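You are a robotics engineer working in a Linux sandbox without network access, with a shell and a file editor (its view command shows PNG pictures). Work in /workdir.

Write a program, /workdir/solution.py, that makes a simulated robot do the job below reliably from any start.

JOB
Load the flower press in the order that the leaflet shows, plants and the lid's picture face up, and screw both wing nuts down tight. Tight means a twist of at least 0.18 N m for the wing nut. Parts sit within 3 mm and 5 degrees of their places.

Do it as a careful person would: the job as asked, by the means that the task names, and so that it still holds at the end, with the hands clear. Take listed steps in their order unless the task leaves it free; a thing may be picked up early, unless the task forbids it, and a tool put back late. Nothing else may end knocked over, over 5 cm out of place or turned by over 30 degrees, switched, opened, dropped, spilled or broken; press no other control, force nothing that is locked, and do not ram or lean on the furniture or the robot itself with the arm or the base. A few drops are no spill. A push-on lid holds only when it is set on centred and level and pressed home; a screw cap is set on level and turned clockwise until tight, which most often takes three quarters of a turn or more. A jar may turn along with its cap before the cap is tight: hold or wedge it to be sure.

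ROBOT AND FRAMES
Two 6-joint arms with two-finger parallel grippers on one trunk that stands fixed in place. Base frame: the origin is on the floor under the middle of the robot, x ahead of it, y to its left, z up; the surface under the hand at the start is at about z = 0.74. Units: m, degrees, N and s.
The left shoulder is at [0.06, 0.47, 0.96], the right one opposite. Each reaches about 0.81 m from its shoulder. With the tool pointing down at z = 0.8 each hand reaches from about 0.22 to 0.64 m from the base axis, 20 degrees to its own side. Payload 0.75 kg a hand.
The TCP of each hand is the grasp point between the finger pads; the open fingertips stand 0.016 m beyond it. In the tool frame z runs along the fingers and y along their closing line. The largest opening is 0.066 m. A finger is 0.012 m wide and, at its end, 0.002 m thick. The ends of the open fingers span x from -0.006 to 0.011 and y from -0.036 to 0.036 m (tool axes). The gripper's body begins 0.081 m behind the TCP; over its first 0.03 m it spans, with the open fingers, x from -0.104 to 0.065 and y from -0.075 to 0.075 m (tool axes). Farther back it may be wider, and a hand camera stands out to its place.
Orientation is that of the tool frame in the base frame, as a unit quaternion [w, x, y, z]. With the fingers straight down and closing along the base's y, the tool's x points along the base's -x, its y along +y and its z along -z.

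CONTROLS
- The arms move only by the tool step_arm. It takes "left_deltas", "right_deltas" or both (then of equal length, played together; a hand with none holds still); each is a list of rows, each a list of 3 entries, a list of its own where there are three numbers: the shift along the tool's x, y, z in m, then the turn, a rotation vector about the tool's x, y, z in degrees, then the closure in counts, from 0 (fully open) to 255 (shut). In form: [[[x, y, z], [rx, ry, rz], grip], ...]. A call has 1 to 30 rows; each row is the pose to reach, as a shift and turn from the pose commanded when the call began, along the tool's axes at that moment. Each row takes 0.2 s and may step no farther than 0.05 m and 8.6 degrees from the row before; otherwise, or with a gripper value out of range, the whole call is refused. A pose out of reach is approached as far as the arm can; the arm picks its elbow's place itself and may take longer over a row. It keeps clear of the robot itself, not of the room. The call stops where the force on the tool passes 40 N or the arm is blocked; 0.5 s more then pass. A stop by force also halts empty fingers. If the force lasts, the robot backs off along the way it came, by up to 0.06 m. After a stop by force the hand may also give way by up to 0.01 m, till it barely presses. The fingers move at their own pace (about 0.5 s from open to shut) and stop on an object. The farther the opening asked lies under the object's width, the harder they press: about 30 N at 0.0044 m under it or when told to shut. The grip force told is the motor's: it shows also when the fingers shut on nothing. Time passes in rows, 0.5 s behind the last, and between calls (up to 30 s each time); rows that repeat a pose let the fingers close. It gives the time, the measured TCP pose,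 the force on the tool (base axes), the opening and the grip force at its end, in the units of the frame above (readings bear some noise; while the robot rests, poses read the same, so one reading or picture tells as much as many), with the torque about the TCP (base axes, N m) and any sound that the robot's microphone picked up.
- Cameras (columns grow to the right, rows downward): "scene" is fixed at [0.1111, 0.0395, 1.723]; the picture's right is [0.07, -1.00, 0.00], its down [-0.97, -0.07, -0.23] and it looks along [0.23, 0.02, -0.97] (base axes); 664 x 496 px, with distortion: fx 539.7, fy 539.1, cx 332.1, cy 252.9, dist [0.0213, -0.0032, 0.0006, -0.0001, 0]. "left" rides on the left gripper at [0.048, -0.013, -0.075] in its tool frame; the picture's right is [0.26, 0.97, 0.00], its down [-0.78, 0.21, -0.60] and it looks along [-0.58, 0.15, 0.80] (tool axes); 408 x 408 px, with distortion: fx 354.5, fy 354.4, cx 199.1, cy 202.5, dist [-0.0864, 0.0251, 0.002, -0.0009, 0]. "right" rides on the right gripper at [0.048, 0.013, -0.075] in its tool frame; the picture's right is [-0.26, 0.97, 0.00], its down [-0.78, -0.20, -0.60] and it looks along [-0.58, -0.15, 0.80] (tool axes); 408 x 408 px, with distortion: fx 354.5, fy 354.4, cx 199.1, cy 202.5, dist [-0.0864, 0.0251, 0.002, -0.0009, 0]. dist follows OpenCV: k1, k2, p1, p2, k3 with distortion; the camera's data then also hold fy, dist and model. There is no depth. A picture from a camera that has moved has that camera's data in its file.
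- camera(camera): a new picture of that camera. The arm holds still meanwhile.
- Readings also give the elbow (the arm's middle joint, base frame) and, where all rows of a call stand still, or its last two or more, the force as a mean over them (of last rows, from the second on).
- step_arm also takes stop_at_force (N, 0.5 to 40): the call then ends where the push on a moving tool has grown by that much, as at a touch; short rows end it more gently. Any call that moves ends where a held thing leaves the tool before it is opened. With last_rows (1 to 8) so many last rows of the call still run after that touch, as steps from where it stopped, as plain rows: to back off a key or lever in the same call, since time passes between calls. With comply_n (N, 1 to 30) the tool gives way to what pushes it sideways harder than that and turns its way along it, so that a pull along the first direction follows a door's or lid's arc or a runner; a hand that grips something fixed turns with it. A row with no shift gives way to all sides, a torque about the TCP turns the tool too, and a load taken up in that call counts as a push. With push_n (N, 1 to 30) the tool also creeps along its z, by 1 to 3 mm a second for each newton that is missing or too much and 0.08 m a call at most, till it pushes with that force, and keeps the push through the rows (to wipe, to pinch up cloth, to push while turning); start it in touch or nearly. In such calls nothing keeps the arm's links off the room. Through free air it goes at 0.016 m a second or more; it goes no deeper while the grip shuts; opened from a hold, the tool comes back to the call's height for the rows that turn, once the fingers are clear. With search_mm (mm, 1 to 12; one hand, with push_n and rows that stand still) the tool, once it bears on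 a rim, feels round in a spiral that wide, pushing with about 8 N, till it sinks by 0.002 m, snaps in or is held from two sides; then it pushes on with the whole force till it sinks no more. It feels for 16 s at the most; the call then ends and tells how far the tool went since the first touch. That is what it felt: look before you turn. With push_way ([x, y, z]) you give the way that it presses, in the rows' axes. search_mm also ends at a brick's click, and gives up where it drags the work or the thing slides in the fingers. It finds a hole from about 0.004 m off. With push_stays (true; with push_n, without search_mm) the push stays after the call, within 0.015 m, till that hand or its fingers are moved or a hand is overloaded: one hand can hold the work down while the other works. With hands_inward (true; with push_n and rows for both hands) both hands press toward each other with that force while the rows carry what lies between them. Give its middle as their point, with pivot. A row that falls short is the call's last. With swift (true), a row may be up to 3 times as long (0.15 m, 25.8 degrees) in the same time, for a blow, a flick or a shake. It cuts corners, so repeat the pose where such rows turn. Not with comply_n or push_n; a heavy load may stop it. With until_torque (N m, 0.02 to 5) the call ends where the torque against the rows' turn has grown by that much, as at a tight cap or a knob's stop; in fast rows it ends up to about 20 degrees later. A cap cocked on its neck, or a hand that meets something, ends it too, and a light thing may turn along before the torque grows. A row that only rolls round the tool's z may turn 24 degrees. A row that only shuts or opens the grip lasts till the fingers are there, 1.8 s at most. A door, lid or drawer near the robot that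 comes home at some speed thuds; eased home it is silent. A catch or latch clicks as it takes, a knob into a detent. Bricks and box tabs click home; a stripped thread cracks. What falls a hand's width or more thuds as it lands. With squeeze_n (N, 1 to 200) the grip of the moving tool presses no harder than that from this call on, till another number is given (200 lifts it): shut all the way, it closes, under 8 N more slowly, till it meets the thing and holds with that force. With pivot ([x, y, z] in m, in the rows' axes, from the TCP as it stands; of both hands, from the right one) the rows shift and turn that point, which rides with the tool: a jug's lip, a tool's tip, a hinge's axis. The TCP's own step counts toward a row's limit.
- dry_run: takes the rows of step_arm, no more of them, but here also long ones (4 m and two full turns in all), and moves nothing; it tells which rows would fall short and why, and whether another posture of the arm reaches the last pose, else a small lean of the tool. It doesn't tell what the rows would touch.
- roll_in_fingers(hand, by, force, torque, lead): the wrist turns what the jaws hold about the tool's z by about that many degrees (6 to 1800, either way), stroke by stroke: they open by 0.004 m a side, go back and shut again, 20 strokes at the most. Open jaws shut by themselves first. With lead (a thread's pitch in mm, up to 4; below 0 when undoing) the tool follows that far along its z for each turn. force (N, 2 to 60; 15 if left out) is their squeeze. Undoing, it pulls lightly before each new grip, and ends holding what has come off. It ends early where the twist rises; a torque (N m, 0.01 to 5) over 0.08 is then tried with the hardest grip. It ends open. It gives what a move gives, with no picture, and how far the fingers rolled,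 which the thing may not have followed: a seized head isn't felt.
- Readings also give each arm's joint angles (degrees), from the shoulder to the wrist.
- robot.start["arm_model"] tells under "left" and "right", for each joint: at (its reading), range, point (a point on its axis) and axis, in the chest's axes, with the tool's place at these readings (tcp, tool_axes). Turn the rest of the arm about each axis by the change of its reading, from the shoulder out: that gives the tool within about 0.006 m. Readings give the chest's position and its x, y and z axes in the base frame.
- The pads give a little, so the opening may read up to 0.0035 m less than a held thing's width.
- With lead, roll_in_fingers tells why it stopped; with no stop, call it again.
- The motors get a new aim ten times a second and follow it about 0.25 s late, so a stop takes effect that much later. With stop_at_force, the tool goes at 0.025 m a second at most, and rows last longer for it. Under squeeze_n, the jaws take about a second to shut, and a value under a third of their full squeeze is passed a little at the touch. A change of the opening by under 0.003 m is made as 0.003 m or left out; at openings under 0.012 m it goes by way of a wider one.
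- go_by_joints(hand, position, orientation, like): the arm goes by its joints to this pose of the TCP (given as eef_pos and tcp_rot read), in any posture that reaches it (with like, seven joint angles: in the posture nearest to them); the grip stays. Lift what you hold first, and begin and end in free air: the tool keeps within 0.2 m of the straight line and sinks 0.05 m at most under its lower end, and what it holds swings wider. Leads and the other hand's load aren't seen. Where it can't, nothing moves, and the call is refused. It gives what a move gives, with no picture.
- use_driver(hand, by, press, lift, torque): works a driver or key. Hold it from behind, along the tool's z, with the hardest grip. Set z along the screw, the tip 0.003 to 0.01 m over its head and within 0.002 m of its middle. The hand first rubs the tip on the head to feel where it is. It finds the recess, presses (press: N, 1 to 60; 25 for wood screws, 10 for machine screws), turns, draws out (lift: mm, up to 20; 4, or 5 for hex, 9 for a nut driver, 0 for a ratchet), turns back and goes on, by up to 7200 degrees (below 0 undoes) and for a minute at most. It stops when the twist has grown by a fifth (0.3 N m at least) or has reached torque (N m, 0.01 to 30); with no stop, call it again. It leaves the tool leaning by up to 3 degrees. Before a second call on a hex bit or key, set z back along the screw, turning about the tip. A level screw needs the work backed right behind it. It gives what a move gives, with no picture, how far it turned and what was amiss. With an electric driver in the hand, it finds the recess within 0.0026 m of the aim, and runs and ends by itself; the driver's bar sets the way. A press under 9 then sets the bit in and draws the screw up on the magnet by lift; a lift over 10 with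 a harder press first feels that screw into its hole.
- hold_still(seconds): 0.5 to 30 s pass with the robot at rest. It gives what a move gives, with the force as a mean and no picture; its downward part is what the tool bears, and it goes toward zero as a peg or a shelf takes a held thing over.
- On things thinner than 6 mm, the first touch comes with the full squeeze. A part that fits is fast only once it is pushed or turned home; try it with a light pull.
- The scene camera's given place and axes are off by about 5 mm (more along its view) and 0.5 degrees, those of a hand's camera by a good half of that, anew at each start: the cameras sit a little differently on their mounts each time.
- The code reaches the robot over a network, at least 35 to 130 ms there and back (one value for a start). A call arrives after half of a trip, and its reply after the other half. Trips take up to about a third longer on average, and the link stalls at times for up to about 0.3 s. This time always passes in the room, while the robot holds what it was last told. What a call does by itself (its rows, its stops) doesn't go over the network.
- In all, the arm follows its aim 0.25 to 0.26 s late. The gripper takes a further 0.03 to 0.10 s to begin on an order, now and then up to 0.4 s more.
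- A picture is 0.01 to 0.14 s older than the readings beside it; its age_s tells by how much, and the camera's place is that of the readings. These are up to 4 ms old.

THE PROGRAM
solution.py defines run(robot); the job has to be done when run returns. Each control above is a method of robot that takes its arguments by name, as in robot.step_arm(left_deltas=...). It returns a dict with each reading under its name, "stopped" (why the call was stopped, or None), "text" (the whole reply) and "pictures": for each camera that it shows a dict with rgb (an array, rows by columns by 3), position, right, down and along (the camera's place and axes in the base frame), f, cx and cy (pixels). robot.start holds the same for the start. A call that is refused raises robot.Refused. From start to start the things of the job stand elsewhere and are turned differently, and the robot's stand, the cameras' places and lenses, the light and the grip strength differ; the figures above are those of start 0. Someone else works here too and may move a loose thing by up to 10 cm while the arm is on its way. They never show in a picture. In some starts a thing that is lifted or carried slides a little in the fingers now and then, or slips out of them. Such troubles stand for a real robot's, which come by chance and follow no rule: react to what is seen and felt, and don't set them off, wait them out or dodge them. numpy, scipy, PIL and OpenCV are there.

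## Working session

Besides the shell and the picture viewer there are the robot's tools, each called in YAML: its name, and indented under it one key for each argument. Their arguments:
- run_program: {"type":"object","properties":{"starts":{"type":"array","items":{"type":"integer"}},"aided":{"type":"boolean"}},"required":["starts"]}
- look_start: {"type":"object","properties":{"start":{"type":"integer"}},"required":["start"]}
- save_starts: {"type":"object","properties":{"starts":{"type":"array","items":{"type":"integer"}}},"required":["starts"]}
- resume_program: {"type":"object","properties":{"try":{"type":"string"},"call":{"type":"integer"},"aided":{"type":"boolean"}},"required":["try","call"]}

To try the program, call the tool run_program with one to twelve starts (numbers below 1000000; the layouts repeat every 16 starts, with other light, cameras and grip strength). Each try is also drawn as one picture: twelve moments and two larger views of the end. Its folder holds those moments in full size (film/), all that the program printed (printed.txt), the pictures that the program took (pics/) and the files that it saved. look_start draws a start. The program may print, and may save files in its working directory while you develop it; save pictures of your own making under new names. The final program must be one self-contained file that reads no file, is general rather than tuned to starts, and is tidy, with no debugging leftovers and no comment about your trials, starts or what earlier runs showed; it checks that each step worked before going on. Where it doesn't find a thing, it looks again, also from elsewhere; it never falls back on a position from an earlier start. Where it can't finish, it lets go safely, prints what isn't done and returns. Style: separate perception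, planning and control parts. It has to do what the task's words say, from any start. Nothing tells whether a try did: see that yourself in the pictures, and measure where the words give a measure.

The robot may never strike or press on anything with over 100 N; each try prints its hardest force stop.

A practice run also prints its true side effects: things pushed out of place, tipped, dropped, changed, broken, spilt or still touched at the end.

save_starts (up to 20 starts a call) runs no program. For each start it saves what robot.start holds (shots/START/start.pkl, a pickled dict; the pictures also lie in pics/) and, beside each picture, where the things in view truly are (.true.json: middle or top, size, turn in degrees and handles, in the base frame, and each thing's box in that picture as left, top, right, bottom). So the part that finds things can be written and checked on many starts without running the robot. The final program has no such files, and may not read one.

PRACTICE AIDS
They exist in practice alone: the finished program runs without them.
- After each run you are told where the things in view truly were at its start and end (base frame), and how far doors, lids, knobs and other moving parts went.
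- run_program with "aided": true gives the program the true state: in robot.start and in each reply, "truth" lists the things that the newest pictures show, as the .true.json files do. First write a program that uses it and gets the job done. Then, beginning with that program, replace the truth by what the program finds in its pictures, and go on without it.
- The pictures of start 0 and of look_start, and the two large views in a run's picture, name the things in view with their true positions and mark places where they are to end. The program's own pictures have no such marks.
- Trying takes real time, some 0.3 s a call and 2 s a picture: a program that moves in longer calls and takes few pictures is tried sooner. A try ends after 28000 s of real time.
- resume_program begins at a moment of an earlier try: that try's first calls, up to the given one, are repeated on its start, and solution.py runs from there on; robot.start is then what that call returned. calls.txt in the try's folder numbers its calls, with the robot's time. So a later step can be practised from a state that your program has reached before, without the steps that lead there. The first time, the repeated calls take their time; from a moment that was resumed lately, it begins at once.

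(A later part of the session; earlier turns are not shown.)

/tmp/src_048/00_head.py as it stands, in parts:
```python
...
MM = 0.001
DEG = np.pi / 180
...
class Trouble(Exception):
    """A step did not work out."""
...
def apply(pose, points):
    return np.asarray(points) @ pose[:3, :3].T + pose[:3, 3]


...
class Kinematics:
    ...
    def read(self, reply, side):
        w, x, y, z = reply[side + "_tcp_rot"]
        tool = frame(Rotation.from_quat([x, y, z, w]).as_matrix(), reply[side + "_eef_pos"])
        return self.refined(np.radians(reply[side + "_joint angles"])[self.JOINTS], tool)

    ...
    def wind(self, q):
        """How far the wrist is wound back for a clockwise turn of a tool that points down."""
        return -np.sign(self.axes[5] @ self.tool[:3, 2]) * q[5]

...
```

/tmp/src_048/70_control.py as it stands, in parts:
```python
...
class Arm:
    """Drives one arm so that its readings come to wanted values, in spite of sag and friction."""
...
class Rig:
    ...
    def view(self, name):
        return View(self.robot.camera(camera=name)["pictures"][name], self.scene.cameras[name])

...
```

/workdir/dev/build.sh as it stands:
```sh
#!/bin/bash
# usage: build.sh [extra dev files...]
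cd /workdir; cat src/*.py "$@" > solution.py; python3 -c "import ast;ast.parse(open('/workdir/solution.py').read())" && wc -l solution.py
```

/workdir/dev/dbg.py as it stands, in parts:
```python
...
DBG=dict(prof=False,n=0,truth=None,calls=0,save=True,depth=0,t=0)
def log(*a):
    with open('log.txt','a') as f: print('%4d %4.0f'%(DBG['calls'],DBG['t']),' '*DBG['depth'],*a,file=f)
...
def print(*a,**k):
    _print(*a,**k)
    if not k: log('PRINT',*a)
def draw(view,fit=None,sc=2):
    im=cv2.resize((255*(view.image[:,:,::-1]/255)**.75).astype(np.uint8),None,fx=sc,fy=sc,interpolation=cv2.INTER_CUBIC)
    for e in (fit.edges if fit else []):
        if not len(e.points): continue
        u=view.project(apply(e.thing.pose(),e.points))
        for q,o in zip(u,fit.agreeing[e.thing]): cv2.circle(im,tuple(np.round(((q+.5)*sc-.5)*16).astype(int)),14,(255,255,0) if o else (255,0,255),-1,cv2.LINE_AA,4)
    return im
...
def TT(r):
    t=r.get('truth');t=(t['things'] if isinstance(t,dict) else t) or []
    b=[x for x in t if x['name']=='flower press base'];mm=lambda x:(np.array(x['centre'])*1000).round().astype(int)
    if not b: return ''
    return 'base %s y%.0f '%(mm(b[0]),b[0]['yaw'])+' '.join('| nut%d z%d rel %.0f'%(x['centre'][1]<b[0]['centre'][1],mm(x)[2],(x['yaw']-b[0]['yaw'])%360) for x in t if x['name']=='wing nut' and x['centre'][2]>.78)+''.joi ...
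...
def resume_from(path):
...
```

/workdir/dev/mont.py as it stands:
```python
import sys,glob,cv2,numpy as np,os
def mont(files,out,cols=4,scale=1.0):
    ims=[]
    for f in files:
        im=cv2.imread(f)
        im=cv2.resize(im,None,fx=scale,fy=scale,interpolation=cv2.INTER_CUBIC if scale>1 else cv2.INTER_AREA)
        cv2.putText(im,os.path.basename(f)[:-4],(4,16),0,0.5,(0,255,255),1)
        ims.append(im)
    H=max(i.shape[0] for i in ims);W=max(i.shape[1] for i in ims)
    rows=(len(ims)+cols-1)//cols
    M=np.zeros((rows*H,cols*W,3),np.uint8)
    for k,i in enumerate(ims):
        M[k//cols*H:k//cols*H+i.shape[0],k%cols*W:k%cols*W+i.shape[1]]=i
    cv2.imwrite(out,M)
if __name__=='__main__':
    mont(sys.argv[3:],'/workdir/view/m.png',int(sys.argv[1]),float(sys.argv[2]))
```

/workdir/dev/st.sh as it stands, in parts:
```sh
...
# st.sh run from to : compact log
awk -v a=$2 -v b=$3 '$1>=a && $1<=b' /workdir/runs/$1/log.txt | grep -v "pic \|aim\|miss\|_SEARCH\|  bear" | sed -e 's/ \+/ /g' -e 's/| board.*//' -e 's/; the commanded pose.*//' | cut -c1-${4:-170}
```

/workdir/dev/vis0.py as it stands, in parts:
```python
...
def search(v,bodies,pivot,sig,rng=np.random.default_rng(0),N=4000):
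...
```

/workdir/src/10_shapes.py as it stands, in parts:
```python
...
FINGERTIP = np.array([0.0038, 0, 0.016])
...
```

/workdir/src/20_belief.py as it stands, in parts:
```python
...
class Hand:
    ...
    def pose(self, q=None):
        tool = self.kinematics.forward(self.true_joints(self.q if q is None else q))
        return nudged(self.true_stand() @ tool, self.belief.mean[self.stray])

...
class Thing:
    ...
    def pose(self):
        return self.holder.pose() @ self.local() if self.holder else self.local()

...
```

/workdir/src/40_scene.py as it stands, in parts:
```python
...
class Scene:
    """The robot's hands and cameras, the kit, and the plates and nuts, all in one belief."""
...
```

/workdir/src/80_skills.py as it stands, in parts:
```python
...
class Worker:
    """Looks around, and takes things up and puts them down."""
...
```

View /workdir/view/m.png

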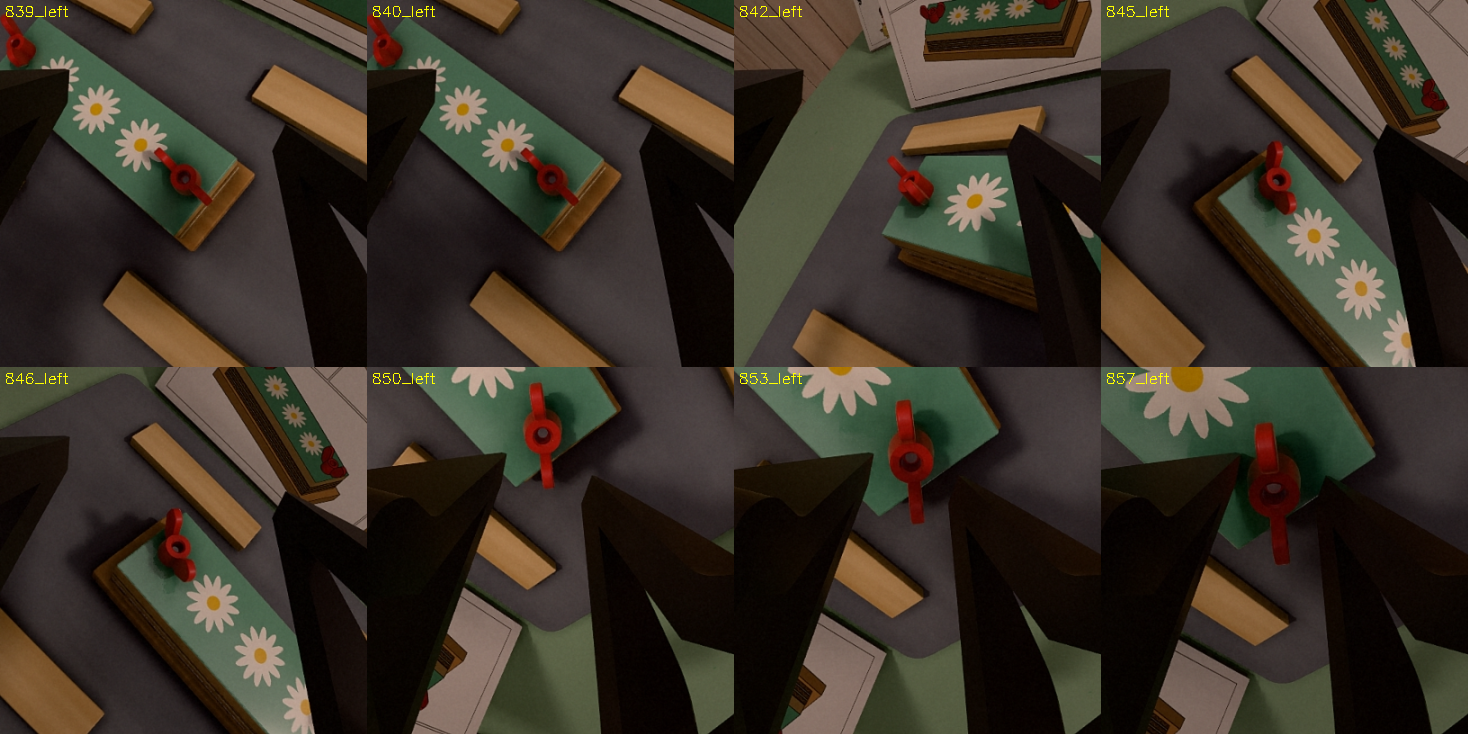

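```bash
cd /workdir; cat > dev/r.py <<'E'
resume_from('/workdir/runs/050_start134/s0732.pkl')
_s3=Arm.send
def _send3(self,poses,**o):
    try: return _s3(self,poses,**o)
    finally: log('SENT n%d wind %.0f gap %.1f tip'%(len(poses),self.wind()/DEG,self.hand.gap/MM),apply(self.hand.pose(),FINGERTIP)/MM,self.rig.reply[self.side+'_ft_force'],self.rig.reply[self.side+'_ft_torque'][2],TT(self.rig.reply))
Arm.send=_send3
_sw=Arm.swing
def _swing(self,*a,**k):
    self.ROWS=3
    s=Arm.send
    def s2(self,poses,**o):
        r=s(self,poses,**o);v=self.rig.view('left');cv2.imwrite('w%04d.jpg'%DBG['calls'],draw(v,None,1));return r
    Arm.send=s2
    try: _sw(self,*a,**k)
    finally: Arm.send=s;self.ROWS=24
Arm.swing=_swing
def _fn(self,*a):
    raise Trouble('stop')
Scene.follow_nut=_fn
_rec=Worker.recover
def _r(self):
    _rec(self);self.left_to_do=lambda: [];self.survey=lambda **k: None
Worker.recover=_r
E
dev/build.sh dev/dbg.py dev/r.py
```

```text
2930 solution.py
```

resume_program:
  try: "050_start134"
  call: 732
  aided: true

```text
start 134: the program ran to its end; ended at 1717 s after 51 calls; force stops 0; side effects: none; picture: runs/051_start134/film.png
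truly, at the start (base frame, m): flower press base middle [0.505, 0.205, 0.769], turned -90.0 degrees; corrugated card middle [0.33, 0.32, 0.757], turned -89.0 degrees; pansy blotter middle [0.33, 0.09, 0.756], turned -91.0 degrees; corrugated card middle [0.418, 0.32, 0.757], turned -91.0 degrees; fern blotter middle [0.418, 0.09, 0.756], turned -89.0 degrees; corrugated card middle [0.59, 0.32, 0.757], turned -89.0 degrees; flower press lid middle [0.59, 0.09, 0.761], turned -91.0 degrees; wing nut middle [0.514, 0.338, 0.753], turned -130.0 degrees; wing nut middle [0.446, -0.043, 0.747], turned 105.0 degrees; flower press board middle [0.455, 0.205, 0.747], turned -90.0 degrees; flower press leaflet middle [0.74, 0.205, 0.873], turned -90.0 degrees
truly, at the end (base frame, m): flower press base middle [0.505, 0.221, 0.769], turned -95.0 degrees; corrugated card middle [0.504, 0.221, 0.766], turned -95.0 degrees; pansy blotter middle [0.504, 0.221, 0.763], turned -95.0 degrees; corrugated card middle [0.503, 0.221, 0.76], turned -95.0 degrees; fern blotter middle [0.504, 0.221, 0.769], turned -95.0 degrees; corrugated card middle [0.504, 0.221, 0.772], turned -95.0 degrees; flower press lid middle [0.504, 0.222, 0.78], turned -95.0 degrees; wing nut middle [0.498, 0.146, 0.798], turned -101.0 degrees; wing nut middle [0.511, 0.297, 0.796], turned 52.0 degrees; flower press board middle [0.455, 0.206, 0.747], turned -90.0 degrees
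Trying again, as stop
The press is loaded and both wing nuts are tight.
calls 783 robot s 1717 real s 164 cpu 4
```

```bash
cd /workdir; grep "SENT" runs/051_start134/log.txt | sed -e 's/ \+/ /g' -e 's/| board.*//' -e 's/| nut1[^|]*//' | cut -c1-150 | tail -28; python3 dev/mont.py 5 0.8 runs/051_start134/w0*.jpg
```

```text
 745 1666 SENT n3 wind 76 gap 22.0 tip [518.2 279.6 786.7] [0.2, 0.4, 7.9] 0.0 base [503 220 769] y-102 | nut0 z796 rel 179 
 746 1667 SENT n3 wind 76 gap 22.0 tip [518.3 279.5 786.4] [2.1, -0.5, 9.3] -0.04 base [503 220 769] y-102 | nut0 z796 rel 179 
 747 1668 SENT n3 wind 76 gap 13.9 tip [518.1 279.4 786.4] [0.6, -1.0, 9.6] 0.09 base [501 221 769] y-101 | nut0 z796 rel 178 
 748 1673 SENT n19 wind 13 gap 13.9 tip [517.6 280.1 785.9] [1.0, -0.4, 14.9] 0.08 base [501 221 769] y-101 | nut0 z796 rel 114 
 749 1677 SENT n19 wind -51 gap 13.9 tip [518.3 280.4 785.6] [2.3, 0.6, 13.9] 0.12 base [501 221 769] y-102 | nut0 z796 rel 49 
 750 1680 SENT n12 wind -90 gap 13.9 tip [518.8 280.4 785.6] [1.3, -0.1, 11.5] 0.12 base [501 221 769] y-102 | nut0 z796 rel 11 
 751 1682 SENT n3 wind -90 gap 21.7 tip [518.5 280.2 785.7] [2.2, 0.1, 10.3] 0.03 base [500 222 769] y-101 | nut0 z796 rel 11 
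 752 1683 SENT n3 wind -90 gap 22.0 tip [517.2 280.7 790.3] [0.2, 0.3, -1.8] 0.05 base [500 222 769] y-100 | nut0 z796 rel 22 
 753 1684 SENT n3 wind -90 gap 56.0 tip [519.4 279.7 792.1] [0.7, -0.2, -1.3] -0.02 base [501 222 769] y-100 | nut0 z796 rel 34 
 754 1686 SENT n3 wind -70 gap 56.0 tip [520.2 280.6 792.2] [-2.4, 1.2, 0.0] -0.02 base [502 222 769] y-99 | nut0 z796 rel 48 
 756 1687 SENT n3 wind -49 gap 56.0 tip [520.1 279.3 792. ] [-2.5, 1.2, 0.4] -0.02 base [502 222 769] y-98 | nut0 z796 rel 61 
 758 1689 SENT n3 wind -29 gap 56.0 tip [519.7 280.3 791.4] [-3.4, 2.0, 0.8] -0.05 base [503 222 769] y-97 | nut0 z796 rel 71 
 760 1690 SENT n3 wind -8 gap 56.0 tip [519.4 280.2 791.3] [-4.0, 0.7, 0.3] -0.02 base [504 222 769] y-97 | nut0 z796 rel 80 
 762 1691 SENT n3 wind 12 gap 56.0 tip [520.3 279.4 791.5] [0.8, 0.0, 0.2] -0.04 base [504 222 769] y-96 | nut0 z796 rel 93 
 764 1693 SENT n3 wind 32 gap 56.0 tip [520.1 279.3 790. ] [3.1, -1.3, -1.7] -0.05 base [504 222 769] y-96 | nut0 z796 rel 106 
 766 1694 SENT n3 wind 53 gap 56.0 tip [521. 279. 789.3] [4.2, -1.6, -1.7] -0.06 base [505 221 769] y-95 | nut0 z796 rel 112 
 768 1696 SENT n3 wind 73 gap 56.0 tip [520.1 279.7 789.4] [3.5, -1.9, -0.4] -0.03 base [505 221 769] y-95 | nut0 z796 rel 117 
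 770 1697 SENT n3 wind 88 gap 56.0 tip [519.9 280.9 789.1] [2.5, -1.2, -0.4] -0.05 base [505 221 769] y-95 | nut0 z796 rel 122 
 772 1698 SENT n1 wind 88 gap 56.0 tip [520. 280.8 789.2] [1.8, -1.1, -1.1] -0.04 base [505 221 769] y-95 | nut0 z796 rel 126 
 775 1700 SENT n3 wind 88 gap 65.8 tip [520.1 280.7 789.3] [2.4, -1.2, -1.9] -0.05 base [505 221 769] y-95 | nut0 z796 rel 137 
 776 1702 SENT n8 wind 87 gap 65.8 tip [520.6 280.4 839.2] [-0.1, -0.3, -2.0] -0.01 base [505 221 769] y-95 | nut0 z796 rel 145 
 777 1703 SENT n3 wind 87 gap 65.8 tip [520.8 280.3 839.7] [0.1, -0.9, -1.8] -0.01 base [505 221 769] y-95 | nut0 z796 rel 147 
 778 1704 SENT n3 wind -0 gap 65.8 tip [ 212.9 -483. 986.6] [1.6, -1.4, -0.4] -0.02 base [505 221 769] y-95 | nut0 z796 rel 147 
 779 1707 SENT n8 wind -1 gap 65.8 tip [ 214.3 -481.8 1034.5] [-0.5, -0.8, -1.3] 0.04 base [505 221 769] y-95 | nut0 z796 rel 147 
 780 1708 SENT n3 wind -1 gap 65.8 tip [ 214.5 -481.8 1034.7] [-1.3, 0.0, -1.1] 0.03 base [505 221 769] y-95 | nut0 z796 rel 147 
 781 1714 SENT n24 wind 3 gap 65.8 tip [230.5 453.9 991.3] [1.8, -0.9, 0.2] 0.03 base [505 221 769] y-95 | nut0 z796 rel 147 
 782 1715 SENT n4 wind -0 gap 65.8 tip [218.4 457.1 989.1] [2.1, -0.4, 0.8] 0.03 base [505 221 769] y-95 | nut0 z796 rel 147 
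 783 1717 SENT n5 wind 0 gap 65.8 tip [ 216.4 -485. 989.3] [1.4, 1.3, 0.6] -0.01 base [505 221 769] y-95 | nut0 z796 rel 147 
```

View /workdir/view/m.png

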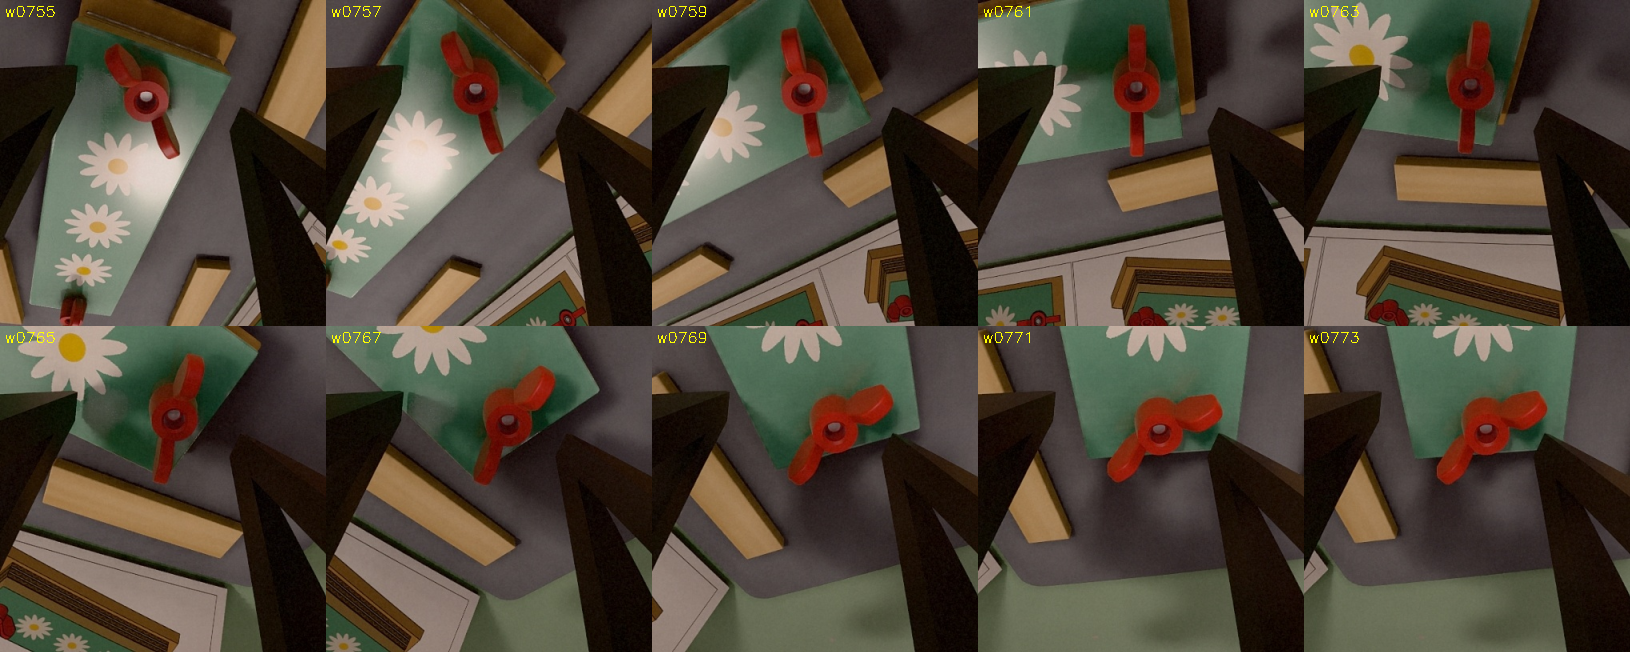

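```bash
cd /workdir; cat > /tmp/t.py <<'E'
import re,glob,sys
for d in sorted(glob.glob('/workdir/runs/050_start*')+glob.glob('/workdir/runs/048_start*')):
    L=open(d+'/log.txt').read().split('\n');tot={0:0,1:0};last={};out={0:[],1:[]};bolt=None;first={};back={0:[],1:[]};newstroke=False
    for l in L:
        m=re.search(r'SCREW_DOWN (\d)',l)
        if m: bolt=int(m.group(1))
        m=re.search(r'START_NUT.* (\d) (left|right)',l)
        if m: b=int(m.group(1));tot[b]=0;last.pop(b,None);first.pop(b,None)
        if 'STROKE' in l: newstroke=True
        if bolt is not None and ' twist ' in l:
            m=re.search(r'nut%d z(\d+) rel (\d+)'%bolt,l)
            if m:
                z,r=int(m.group(1)),int(m.group(2))
                if bolt in last:
                    dd=(last[bolt]-r+150)%360-150 if newstroke else (last[bolt]-r+60)%360-60
                    tot[bolt]+=dd
                    if newstroke and dd<-5: back[bolt].append((tot[bolt]-dd,-dd))
                else: first[bolt]=(z,r)
                last[bolt]=r;newstroke=False
        if 'TIGHTEN' in l: out[bolt].append(tot[bolt])
    print(d[-12:],*['| n%d first %s snug at %s end %d back %s'%(b,first.get(b),out[b][:2],tot[b],back[b][:3]) for b in (0,1)])
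E
python3 /tmp/t.py
```

```text
048_start112 | n0 first (801, 53) snug at [427, 474] end 1895 back [(1895, 18)] | n1 first (801, 51) snug at [1873] end 1905 back []
048_start114 | n0 first (801, 54) snug at [1851] end 1890 back [] | n1 first (801, 229) snug at [1866] end 1901 back []
048_start115 | n0 first (801, 237) snug at [1860] end 1895 back [] | n1 first (801, 228) snug at [1866] end 1900 back []
048_start116 | n0 first (801, 59) snug at [1872] end 1908 back [] | n1 first (801, 237) snug at [1863] end 1902 back []
048_start118 | n0 first (801, 66) snug at [1867] end 1904 back [] | n1 first (801, 49) snug at [1863] end 1899 back []
048_start120 | n0 first None snug at [] end 0 back [] | n1 first None snug at [] end 0 back []
048_start121 | n0 first (801, 52) snug at [1854] end 1896 back [(1861, 7)] | n1 first (801, 237) snug at [1874] end 1912 back []
048_start122 | n0 first (801, 232) snug at [1868] end 1903 back [] | n1 first (801, 231) snug at [1879] end 1912 back []
048_start123 | n0 first (801, 58) snug at [246, 321] end 1891 back [] | n1 first (801, 53) snug at [1866] end 1901 back []
048_start124 | n0 first (801, 55) snug at [1855, 1851] end 1895 back [(1894, 43)] | n1 first (801, 47) snug at [1865, 1903] end 1903 back []
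048_start125 | n0 first (801, 52) snug at [1854, 1874] end 1892 back [(1891, 17)] | n1 first (801, 49) snug at [1866] end 1900 back []
048_start127 | n0 first (801, 70) snug at [1862] end 1897 back [] | n1 first (801, 59) snug at [1865] end 1902 back []
050_start128 | n0 first (801, 213) snug at [1840, 1869] end 1883 back [(1847, 7), (1882, 13)] | n1 first (801, 244) snug at [1886] end 1925 back []
050_start129 | n0 first (801, 62) snug at [786, 1859] end 1894 back [] | n1 first (801, 50) snug at [1867] end 1898 back []
050_start132 | n0 first (801, 62) snug at [1873] end 1907 back [] | n1 first (801, 56) snug at [1864] end 1899 back []
050_start133 | n0 first (801, 56) snug at [1869, 1883] end 1905 back [(1905, 86)] | n1 first (801, 232) snug at [1872] end 1911 back []
050_start134 | n0 first (801, 67) snug at [] end 1870 back [(1857, 139), (1866, 109), (1874, 91)] | n1 first (801, 61) snug at [] end 1147 back []
050_start135 | n0 first (801, 57) snug at [1854] end 1890 back [] | n1 first (801, 51) snug at [1870] end 1898 back []
050_start136 | n0 first (801, 57) snug at [1864] end 1900 back [] | n1 first (801, 57) snug at [1877] end 1914 back []
050_start140 | n0 first (801, 235) snug at [1855] end 1892 back [] | n1 first (801, 47) snug at [1865] end 1904 back []
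050_start141 | n0 first (801, 51) snug at [1859] end 1893 back [] | n1 first (801, 64) snug at [1883] end 1917 back []
050_start142 | n0 first (801, 65) snug at [1862] end 1899 back [] | n1 first (801, 50) snug at [1862, 1897] end 1898 back []
050_start143 | n0 first (801, 72) snug at [1866] end 1907 back [] | n1 first (801, 69) snug at [1877] end 1912 back []
050_start152 | n0 first (801, 56) snug at [1862, 1892] end 1906 back [(1869, 7), (1906, 14)] | n1 first (801, 167) snug at [1983] end 2019 back []
```

```bash
cd /workdir; cp -r src /tmp/src_050; cat src/90_job.py
```

```text
# ======================================================================================================
# The job
# ======================================================================================================

PITCH = 0.001
SNUG = 0.15  # the twist beyond that of free running, in N m, at which a nut has come down
TIGHT = 0.20  # and that which it is seen to bear at least; the job asks for 0.18
HOLD_DOWN, HOLD_FAST = 12, 24  # the push on the lid, in N, that keeps the press from turning along at these twists
TIP_DRAG = 0.007  # the twist that the fingertips take on the lid, for each N of that push
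LAST_WIND = -90 * DEG  # where a stroke ends
AWKWARD = 4.5  # the cost of a grip from which on a hand-over by way of a lay-by is considered
PATIENCE = 6  # so many mishaps are borne without any progress, and four times as many in all


class Job(Worker):
    """Loads the press and closes it, one checked step at a time."""

    def __init__(self, robot):
        super().__init__(robot)
        self.examined, self.checked, self.idle_twists = set(), False, [0.05]
        self.slide_misses = [np.zeros(2)]

    def left_to_do(self):
        """What is not done yet, in the leaflet's order."""
        scene = self.scene
        steps = ["put on the %s" % kind for kind in LEAFLET_ORDER[len(scene.stack):]]
        steps += ["tighten the %s wing nut" % SIDES[bolt] for bolt in (0, 1) if not self.is_tight(bolt)]
        steps += ["put the press back in its place"] * bool(scene.board and not self.press_in_place())
        return steps + ["check that the wing nuts hold"] * (not self.checked)

    def is_tight(self, bolt):
        return bool(self.scene.tight) and self.scene.nut_on(bolt) in self.scene.tight

    def press_in_place(self):
        """Whether the press stands at its place on the board. Each slide that has missed it widens the leeway."""
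        off, leeway = inverse(self.scene.kit()) @ self.scene.base.pose(), 1 + 0.25 * len(self.slide_misses)
        return np.linalg.norm(off[:2, 3]) < leeway * 1.1 * MM and abs(heading(off)) < leeway * DEG

    def work(self):
        """Go on until all is done. After a mishap: let go, look around afresh, and carry on from there."""
        mishaps = []
        while len(mishaps) < 4 * PATIENCE and mishaps[-PATIENCE:] != [self.left_to_do()] * PATIENCE:
            try:
                self.examined.clear()
                self.survey(scatter=0.04 * bool(mishaps))
                for _ in range(40):
                    if not self.left_to_do():
                        return
                    self.step()
                raise Trouble("the work does not get on")
            except Exception as trouble:  # whatever has gone wrong, the hands have to let go safely
                print("Trying again, as", trouble)
                mishaps.append(self.left_to_do())
                self.recover()

    def step(self):
        if len(self.scene.stack) < len(LEAFLET_ORDER):
            self.step_plates()
        elif len(self.scene.tight) < 2:
            self.step_nuts()
        elif not self.press_in_place():
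            self.return_press()
        else:
            self.check_nuts()

    # ---------------------------------------------------------------------------------------------- plates

    def step_plates(self):
        """Load the next plate, or clear the way for it, or move it to where it is easier to load from."""
        scene, kind = self.scene, LEAFLET_ORDER[len(self.scene.stack)]
        on_press = intruders(scene, BASE, scene.top().pose())
        if on_press and on_press[-1].kind == kind and scene.seat(on_press[-1]):
            return None
        plates = [plate for plate in on_press or scene.loose(kind) if plate.kind == kind]
        free = [plate for plate in plates if not intruders(scene, plate.shape, plate.pose())]
        grips = {plate: plan_load(scene, plate) for plate in free}
        costs = {plate: grip.cost if grip else UNLOADABLE for plate, grip in grips.items()}
        plate = min(free, key=costs.get, default=None)
        if plate and costs[plate] > AWKWARD and self.put_aside(plate, costs[plate]):
            return self.survey()
        if plate and grips[plate]:
            return self.load(grips[plate], plate)
        in_the_way = [thing for plate in plates for thing in intruders(scene, plate.shape, plate.pose(), 0.015)]
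        askew = [plate for plate in scene.loose(*PLATES) if not on_rest(scene, plate)]
        for thing in on_press + in_the_way + sorted(askew, key=lambda plate: -plate.pose()[2, 3]):
            if self.put_aside(thing):
                return self.survey()
        raise Trouble("the %s is %s" % (kind, "out of reach" if plates else "not to be seen"))

    def put_aside(self, thing, limit=np.inf):
        """Move a thing to a free place. Tells whether there is a way to do so that costs less than a limit."""
        if thing.kind == "nut":
            self.examine(thing)
            return self.move_nut(thing, SIDES[0])
        grip = None if intruders(self.scene, thing.shape, thing.pose()) else plan_put_aside(self.scene, thing)
        if not grip or grip.cost >= limit:
            return False
        self.take(thing, grip)
        self.set_down(thing, grip)
        return True

    def load(self, grip, plate):
        """Thread a plate onto the bolts and leave it on the stack."""
        scene, arm, cameras = self.scene, self.arms[grip.side], [OTHER[grip.side], grip.side]
        seat, fall = inverse(scene.base.pose()) @ grip.goal, BOLT_Z - BASE_Z - scene.stack_height()
        self.take(plate, grip)
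        depth = self.thread(plate, grip, raised(seat, fall))
        room_for_fingers = max(-apply(grip.tool, FINGERTIP)[2] - plate.shape.thickness + 0.003, 0.002)
        arm.slide(min(room_for_fingers - fall + depth, 0) * UP, 0.003)
        self.let_go(grip)
        plate.put(scene.base.pose() @ seat, SEATED, scene.base)
        arm.rise()
        self.watch(cameras, {plate: STILL, scene.base: NUDGE})
        if not scene.seat(plate):
            raise Trouble("the %s does not lie flat on the stack" % plate.kind)

    # ------------------------------------------------------------------------------------------------ nuts

    def step_nuts(self):
        """Stand the loose nuts up; then put them on, one by one; then tighten them."""
        scene, side = self.scene, turning_side(self.scene)
        for nut in scene.loose("nut"):
            if nut not in self.examined:
                self.examined.add(nut)
                return self.examine(nut)
        bare = [bolt for bolt in (0, 1) if not scene.nut_on(bolt)]
        if len(scene.loose("nut")) < len(bare):
            raise Trouble("a wing nut is not to be seen")
        for nut in scene.loose("nut"):
            if not plan_nut_pick(scene, nut, side):
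                if not self.move_nut(nut, side):
                    raise Trouble("a wing nut is out of reach")
                return None
        bolts = bare or [bolt for bolt in (0, 1) if not self.is_tight(bolt)]
        bolt = min(bolts, key=self.strayed)
        if self.strayed(bolt):
            return self.slide_press(plan_turning_place(scene, bolt))
        if bolt in bare:
            self.start_nut(scene.loose("nut")[0], bolt, side)
        return self.screw_down(bolt, side, 1.6 * MM if bolt in bare else -np.inf)

    def strayed(self, bolt):
        """Whether the press stands badly for work on a bolt: out of reach, askew, or close to the rests."""
        scene = self.scene
        now, planned = scene.base.pose(), scene.kit() @ plan_turning_place(scene, bolt)
        on_board = inverse(scene.kit()) @ now
        return (out_of_bounds(scene, bolt, now) > max(out_of_bounds(scene, bolt, planned) + 0.008, 0.003)
                or abs(heading(on_board)) > 12 * DEG or abs(on_board[1, 3]) > LANE + 0.008)

    def move_nut(self, nut, turner):
        """One pick and place toward having a nut upright for the hand that is to turn it. Tells if there is one."""
        grip = plan_nut_move(self.scene, nut, turner)
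        if grip:
            self.take(nut, grip)
            room = Room(self.scene, grip.side, other_arm=False)
            goals = upright_goals(room, turner, 28) if slant(grip.goal) < 45 * DEG else [(0, grip.goal)]
            goals = [(cost + fall / MM, raised(goal, fall)) for cost, goal in goals for fall in (0, 1.5 * MM, 4 * MM)]
            grip = next(set_downs(room, [Grip(grip.side, inverse(nut.local()), None, grip.width)], goals), None)
            if not grip:
                raise Trouble("a wing nut has turned in the fingers")
            self.set_down(nut, grip)
            self.examined.discard(nut)
        return bool(grip)

    def start_nut(self, nut, bolt, side):
        """Put a nut on its bolt, and turn it under a light push until the thread has taken."""
        scene, arm, grip = self.scene, self.arms[side], plan_nut_pick(self.scene, nut, side)
        self.take(nut, grip)
        self.lower_onto_bolts(nut, grip, plan_nut_start(scene, nut, bolt, side), np.zeros((1, 3)), 0.002)
        self.park(OTHER[side])
        arm.swing(raised(turned(arm.hand.pose(), arm.wind() - LAST_WIND), -PITCH / 2), 4 * DEG, sink=0.004)
        self.check_hold(grip)
        pose = nut.pose()
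        self.let_go(grip)
        scene.drag_press(nut, bolt, pose)

    def grip_hub(self, nut, bolt, side):
        """Set the fingertips on the lid, with the wrist wound back, and shut them on the hub of a nut."""
        scene, arm, grip = self.scene, self.arms[side], plan_wound_grip(self.scene, nut, side)
        if np.linalg.norm(apply(arm.hand.pose(), FINGERTIP) - nut.pose()[:3, 3]) > 0.015:
            self.reach_for(nut, grip)
        else:
            lead = plan_lead(scene, bolt, side)
            arm.swing(lead @ nut.pose() @ grip.tool, 7 * DEG)
            scene.follow_nut(nut, bolt, self.rig.view(side))
            error = twist_to(lead @ nut.pose() @ grip.tool, arm.hand.pose())
            if np.linalg.norm(error[:2]) > 1.5 * MM or abs(error[5]) > 6 * DEG:
                arm.settle(lead @ nut.pose() @ grip.tool, 1.5 * MM)
        arm.set_gap(grip.width + 0.006)
        arm.press_down(HOLD_DOWN)
        self.clasp(grip, SQUEEZE["hardest"])
        return grip

    def screw_down(self, bolt, side, play):
        """Turn a nut down stroke by stroke, until it is tight or has only some play left under it."""
        scene, arm, nut = self.scene, self.arms[side], self.scene.nut_on(bolt)
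        for _ in range(18):
            grip = self.grip_hub(nut, bolt, side)
            wind, tight = arm.wind(), self.stroke(arm)
            self.check_hold(grip)
            pose = arm.hand.pose() @ inverse(grip.tool)
            pose[2, 3] = nut.pose()[2, 3] - PITCH * (wind - arm.wind()) / (2 * np.pi)
            scene.drag_press(nut, bolt, pose)
            self.let_go(grip, 0.006)
            arm.move(raised(arm.hand.pose(), 0.005), 0.003)
            arm.set_gap(WINGS_WIDTH + 0.016)
            if tight or scene.play_under(nut) < play:
                break
        else:
            raise Trouble("the nut does not get tight")
        arm.rise()
        arm.set_gap(OPEN_GAP)
        self.review_press(side)
        scene.mount(nut, bolt, pose)
        scene.tight += [nut] * tight

    def stroke(self, arm):
        """Turn the held nut as far as the wrist goes. Tells whether it has got tight."""
        while self.run_down(arm):
            if self.tighten(arm):
                return True
        return False

    def resistance(self, arm):
        """The twist that the held nut bears: what is read, less the drag of the wrist and of the fingertips."""
        return arm.twist() - TIP_DRAG * arm.push() - np.median(self.idle_twists)

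    def run_down(self, arm):
        """Turn the held nut up to the end of a stroke. Tells whether it has resisted before that."""
        try:
            while self.resistance(arm) < SNUG:
                if arm.wind() < LAST_WIND + 4 * DEG:
                    self.idle_twists.append(arm.twist() - TIP_DRAG * arm.push())
                    return False
                arm.bear_on(HOLD_DOWN, min(arm.wind() - LAST_WIND, 65 * DEG), until_torque=SNUG)
        except Stopped:
            pass
        return True

    def tighten(self, arm):
        """Turn the held nut by small steps, pushing ever harder. Tells whether it has got tight or runs on freely."""
        arm.press_down(HOLD_FAST)
        twists = [0.0]
        while min(twists[-2:]) < TIGHT and (len(twists) < 5 or max(twists[-2:]) > SNUG / 2):
            if len(twists) > 12:
                raise Trouble("the press turns along with the nut")
            arm.bear_on(HOLD_FAST + 0.6 * len(twists), np.clip(4 * (1.3 - twists[-1] / TIGHT), 0.5, 4) * DEG)
            twists.append(self.resistance(arm))
        arm.play([arm.slack()])
        return min(twists[-2:]) >= TIGHT

    def check_nuts(self):
        """Look whether both nuts are down on the lid, and still stand as they were tightened."""
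        scene = self.scene
        for nut in list(scene.tight):
            was = heading(nut.local())
            scene.tight.remove(nut)
            self.examine(nut)
            if nut.holder is not scene.base or scene.play_under(nut) > 3 * MM:
                raise Trouble("a wing nut binds before it is down")
            if abs(wrapped(heading(nut.local()) - was, np.pi)) < 18 * DEG:
                scene.tight.append(nut)
        self.checked = len(scene.tight) == 2

    def slide_press(self, place):
        """Take the press by its lid and slide it toward a place in the kit's frame, straightening it first."""
        scene, lid = self.scene, self.scene.stack[-1]
        grip = plan_slide(scene, scene.kit() @ place)
        if not grip:
            raise Trouble("the press is out of reach")
        arm = self.arms[grip.side]
        self.reach_for(lid, grip)
        self.clasp(grip, SQUEEZE["lid"])
        x, y = apply(inverse(scene.kit()), scene.base.pose()[:3, 3])[:2]
        straight, end = scene.kit() @ shift(x, np.clip(y, -LANE, LANE)), grip.goal @ inverse(lid.local())
        tool = inverse(scene.base.pose()) @ arm.hand.pose()
        for pose in (straight, end):
            arm.move(raised(pose @ tool, MM), 0.005)
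            scene.move_press(arm.hand.pose() @ inverse(tool), 3)
        arm.settle(end @ tool, 0.8 * MM)
        scene.move_press(arm.hand.pose() @ inverse(tool), 2)
        self.let_go(grip)
        arm.rise()
        self.review_press(grip.side)

    def return_press(self):
        """Slide the press back to its place, aiming past it by what earlier slides have missed."""
        aim = -np.mean(self.slide_misses, 0)
        self.slide_press(shift(*aim))
        miss = (inverse(self.scene.kit()) @ self.scene.base.pose())[:2, 3] - aim
        self.slide_misses.append(np.clip(miss, -0.004, 0.004))


def run(robot):
    job = Job(robot)
    job.work()
    do_what_can_be_done(*[functools.partial(job.park, side) for side in SIDES])
    left = job.left_to_do()
    print("Not done: %s." % "; ".join(left) if left else "The press is loaded and both wing nuts are tight.")
```

```bash
cd /workdir; cat src/70_control.py
```

```text
# ======================================================================================================
# Control: moving soft arms, and taking pictures
# ======================================================================================================

class Arm:
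    """Drives one arm so that its readings come to wanted values, in spite of sag and friction."""

    FRICTION = np.array([0.25, 0.7, 0.45, 0.15, 0.2, 0.25]) * DEG
    SAG = np.array([0, -0.146, -0.18, 0, 0, 0]) * DEG  # for each N m of load
    ROWS = 24

    def __init__(self, rig, side):
        self.rig, self.side, self.hand = rig, side, rig.scene.hands[side]
        self.kinematics = self.hand.kinematics
        self.closure, self.bias = 0, np.zeros(6)
        self.command = self.slack()

    def _lead(self, q, way):
        return self.SAG * self.kinematics.load(q) + self.FRICTION * way + self.bias

    def slack(self):
        """The command under which the arm stays where it is, and presses on nothing."""
        return self.kinematics.forward(self.hand.q + self._lead(self.hand.q, 0))

    def send(self, poses, **options):
        """One call through these commanded poses. Tells whether the arm could take them."""
        steps = [inverse(self.command) @ pose for pose in poses]
        rows = [[step[:3, 3].round(6).tolist(), np.degrees(rotation_vector(step[:3, :3])).round(4).tolist(),
                 self.closure] for step in steps]
        reply = self.rig.call("step_arm", **{self.side + "_deltas": rows}, **options)
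        self.command, reached = poses[-1], "out of reach" not in reply["text"]
        if reply["stopped"] or not reached:
            self.bias = np.zeros(6)
            self.command = self.slack()
        if reply["stopped"]:
            raise Stopped("the %s arm was %s" % (self.side, reply["stopped"]))
        return reached

    def play(self, poses, **options):
        """Go through commanded poses, with steps put in where they lie far apart, and come to rest."""
        rows, before = [], self.command
        for pose in poses:
            step = twist_to(pose, before)
            count = int(max(np.linalg.norm(step[:3]) / 0.045, np.linalg.norm(step[3:]) / (8 * DEG))) + 1
            rows += [nudged(before, step * i / count) for i in range(1, count + 1)]
            before = pose
        rows.append(before)
        for first in range(0, len(rows), self.ROWS):
            if not self.send(rows[first:first + self.ROWS], **options):
                raise Trouble("the %s arm fell short of a pose" % self.side)

    def follow(self, path, learn=True):
        """Go through postures, and learn from where the arm comes to rest.

        A joint that has to turn is led by its friction; one that has not is left slack, so that it sticks.
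        """
        poses, before, way = [], self.hand.q, np.zeros(6)
        for q in path:
            way = np.clip(way + (q - before) / (0.02 * DEG), -1, 1)
            poses.append(self.kinematics.forward(q + self._lead(q, way)))
            before = q
        self.play(poses)
        if learn:
            short = np.clip(before - self.hand.q, -3 * DEG, 3 * DEG)
            self.bias += np.where(np.abs(short) > self.FRICTION, 0.8, 0.45) * short

    def sweep(self, stops):
        """Go to postures in turn, with all joints turning evenly."""
        path, start = [], self.hand.q
        for end in stops:
            length = np.linalg.norm(self.kinematics.forward(end)[:3, 3] - self.kinematics.forward(start)[:3, 3])
            path += list(between(start, end, eased(2 + max(length / 0.025, np.linalg.norm(end - start) / (5 * DEG)))))
            start = end
        self.follow(path)

    def travel(self, goal):
        """Go to a posture by a free way."""
        way = Room(self.rig.scene, self.side).route(goal)
        if not way:
            raise Trouble("there is no free way for the %s arm" % self.side)
        self.sweep(way)

    def postures(self, tools):
        path = [self.hand.posture(tool, margin=-1.0) for tool in tools]
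        if any(q is None for q in path):
            raise Trouble("the %s arm cannot reach" % self.side)
        return path

    def go_to(self, tool):
        """Take the tool to a true pose by a free way."""
        self.travel(self.postures([tool])[0])

    def move(self, tool, pace=0.008):
        """Take the tool straight to a true pose, by about pace metres a row."""
        start = self.hand.pose()
        step = twist_to(tool, start)
        count = 1 + max(np.linalg.norm(step[:3]) / pace, np.linalg.norm(step[3:]) / (4 * DEG))
        self.follow(self.postures([nudged(start, step * share) for share in eased(count)]))

    def settle(self, tool, within=1.2 * MM):
        """Go slowly to a true pose nearby, and again while friction, and no touch, leaves the tool short of it."""
        for _ in range(4):
            self.move(tool, 0.003)
            error = twist_to(tool, self.hand.pose())
            if np.linalg.norm(error[:3]) < within and np.linalg.norm(error[3:]) < 2 * DEG:
                return
            if self.push() > 14:
                self.bias = np.zeros(6)
                return self.play([self.slack()])

    def rise(self, height=0.05):
        """Take the tool up, and toward the shoulder as far as its reach asks for that."""
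        tool = self.hand.pose()
        inward = unit((self.kinematics.shoulder - tool[:3, 3]) * [1, 1, 0])
        goals = [frame(origin=height * (UP + share * inward)) @ tool for share in (0, 0.1, 0.3, 0.6)]
        self.move(next((goal for goal in goals if self.hand.posture(goal, margin=-0.5) is not None), goals[-1]))

    def wind(self):
        return self.kinematics.wind(self.hand.q)

    def swing(self, end, rate, sink=0.0):
        """Roll the tool about the upright through the fingertips to a true pose, told to stand lower by sink."""
        start = self.hand.pose()
        angle = self.wind() - self.kinematics.wind(self.postures([end])[0])
        step, count = twist_to(turned(end, -angle), start), int(abs(angle) / rate) + 1
        shares = np.r_[np.arange(1, count + 1) / count, 1]
        self.follow(self.postures([raised(turned(nudged(start, step * share), angle * share), -sink)
                                   for share in shares]), learn=False)

    def bear_on(self, push, angle=0.0, **options):
        """Push down toward a force, and roll clockwise by an angle about the upright through the fingertips.

        Only changes are added to the command, so that the push is kept up in spite of the joints' friction.
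        """
        q, start = self.hand.q, self.hand.pose()
        lean = self.SAG * self.kinematics.jacobian(q)[2] * 0.7 * (push - self.push())
        lead, count = self.kinematics.posture(self.command) - q + lean, int(angle / (4 * DEG)) + 1
        path = self.postures([turned(start, angle * share) for share in np.arange(1, count + 1) / count])
        self.play([self.kinematics.forward(q + lead) for q in path + path[-1:]], **options)

    def press_down(self, push):
        """Feel down to the work, until the push is near a force."""
        for _ in range(5):
            if self.push() < push - 4:
                self.bear_on(push)

    def push(self):
        return self.rig.reply[self.side + "_ft_force"][2]

    def twist(self):
        """The torque with which the work resists a clockwise turn, the wrist's friction included."""
        return self.rig.reply[self.side + "_ft_torque"][2]

    def as_commanded(self, twist):
        """The change of the command that truly moves the tool by this twist."""
        q = self.hand.q
        true = self.kinematics.jacobian(self.hand.true_joints(q))
        return self.kinematics.jacobian(q) @ np.linalg.solve(true, twist)

    def slide(self, offset, pace=0.004, **options):
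        """Shift the command without turning it, which disturbs the arm least."""
        step = np.r_[self.as_commanded(np.r_[offset, 0, 0, 0])[:3], 0, 0, 0]
        self.play([nudged(self.command, step * share) for share in eased(1 + np.linalg.norm(offset) / pace)], **options)

    def way_down(self, tool=None):
        """The step for each unit of height on the line along which the tool is lowered, and the directions out from
        the shoulder and across. The line slants, so that every big joint has to turn and none of them sticks."""
        outward = unit(((self.command if tool is None else tool)[:3, 3] - self.kinematics.shoulder) * [1, 1, 0])
        return UP - 0.3 * outward, outward, np.cross(UP, outward)

    def off_aim(self, misses):
        """How badly some points miss their places, as a share of what friction lets be expected."""
        line, outward, across = self.way_down()
        level = misses - np.outer(misses[:, 2], line)
        return max(np.hypot(level @ outward / 0.75, level @ across / 0.5).max(), np.abs(misses[:, 2]).max() / 1.7) / MM

    def home_in(self, tool, points):
        """Come down the slanted line onto a true pose, until some points of the tool frame stand at their places.

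        Friction leaves the joints the same way behind after the same approach, so each approach corrects the last.
        """
        line, _, across = self.way_down()
        approach = [0.020 * line + aside * across for aside in (0.007, 0.007, 0.002)]
        approach += [height * line for height in np.linspace(0.020, 0, 6)]
        for attempt in range(8):
            error = twist_to(tool, self.hand.pose())
            misses = apply(tool, points) - apply(self.hand.pose(), points)
            if attempt and self.off_aim(misses) < 0.7 + 0.1 * attempt:
                return
            askew = self.off_aim(misses - misses.mean(0)) > 0.65 or np.linalg.norm(error[3:]) > 1.5 * DEG
            change = self.as_commanded(error) if askew else self.as_commanded(np.r_[misses.mean(0), 0, 0, 0])
            change *= np.repeat([1, askew], 3) * (1.0 if np.abs(misses).max() > 1.5 * MM else 0.6)
            start, goal = raised(self.command, 0.012), nudged(self.command, change)
            if askew:
                self.play([start, raised(goal, 0.016)])
            self.play([raised(goal, 0.016) if askew else start] + [frame(origin=offset) @ goal for offset in approach])

    def set_gap(self, gap, squeeze=200):
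        """Open or shut the fingers; with a gap of 0 they hold what they meet with this force."""
        self.closure = int(np.clip(round((OPEN_GAP - gap) / (0.2615 * MM)), 0, 255))
        self.send([self.command] * 3, squeeze_n=squeeze)


def eased(count):
    """Shares of a way, for about that many rows that start and end gently."""
    shares = np.arange(1, int(count) + 1) / int(count)
    return shares * shares * (3 - 2 * shares)


class Rig:
    """The robot: passes calls on and keeps the scene's hands in step with the readings."""

    def __init__(self, robot):
        self.robot, self.scene, self.reply = robot, Scene(robot.start), robot.start
        self.arms = {side: Arm(self, side) for side in SIDES}

    def call(self, name, **arguments):
        try:
            self.reply = getattr(self.robot, name)(**arguments)
        except self.robot.Refused as refusal:
            raise Trouble("%s was refused: %s" % (name, refusal))
        for side, hand in self.scene.hands.items():
            hand.moved_to(hand.kinematics.read(self.reply, side), self.reply[side + "_finger_gap"])
        return self.reply

    def view(self, name):
        return View(self.robot.camera(camera=name)["pictures"][name], self.scene.cameras[name])

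    def look(self, name, **options):
        return self.scene.register(self.view(name), **options)
```

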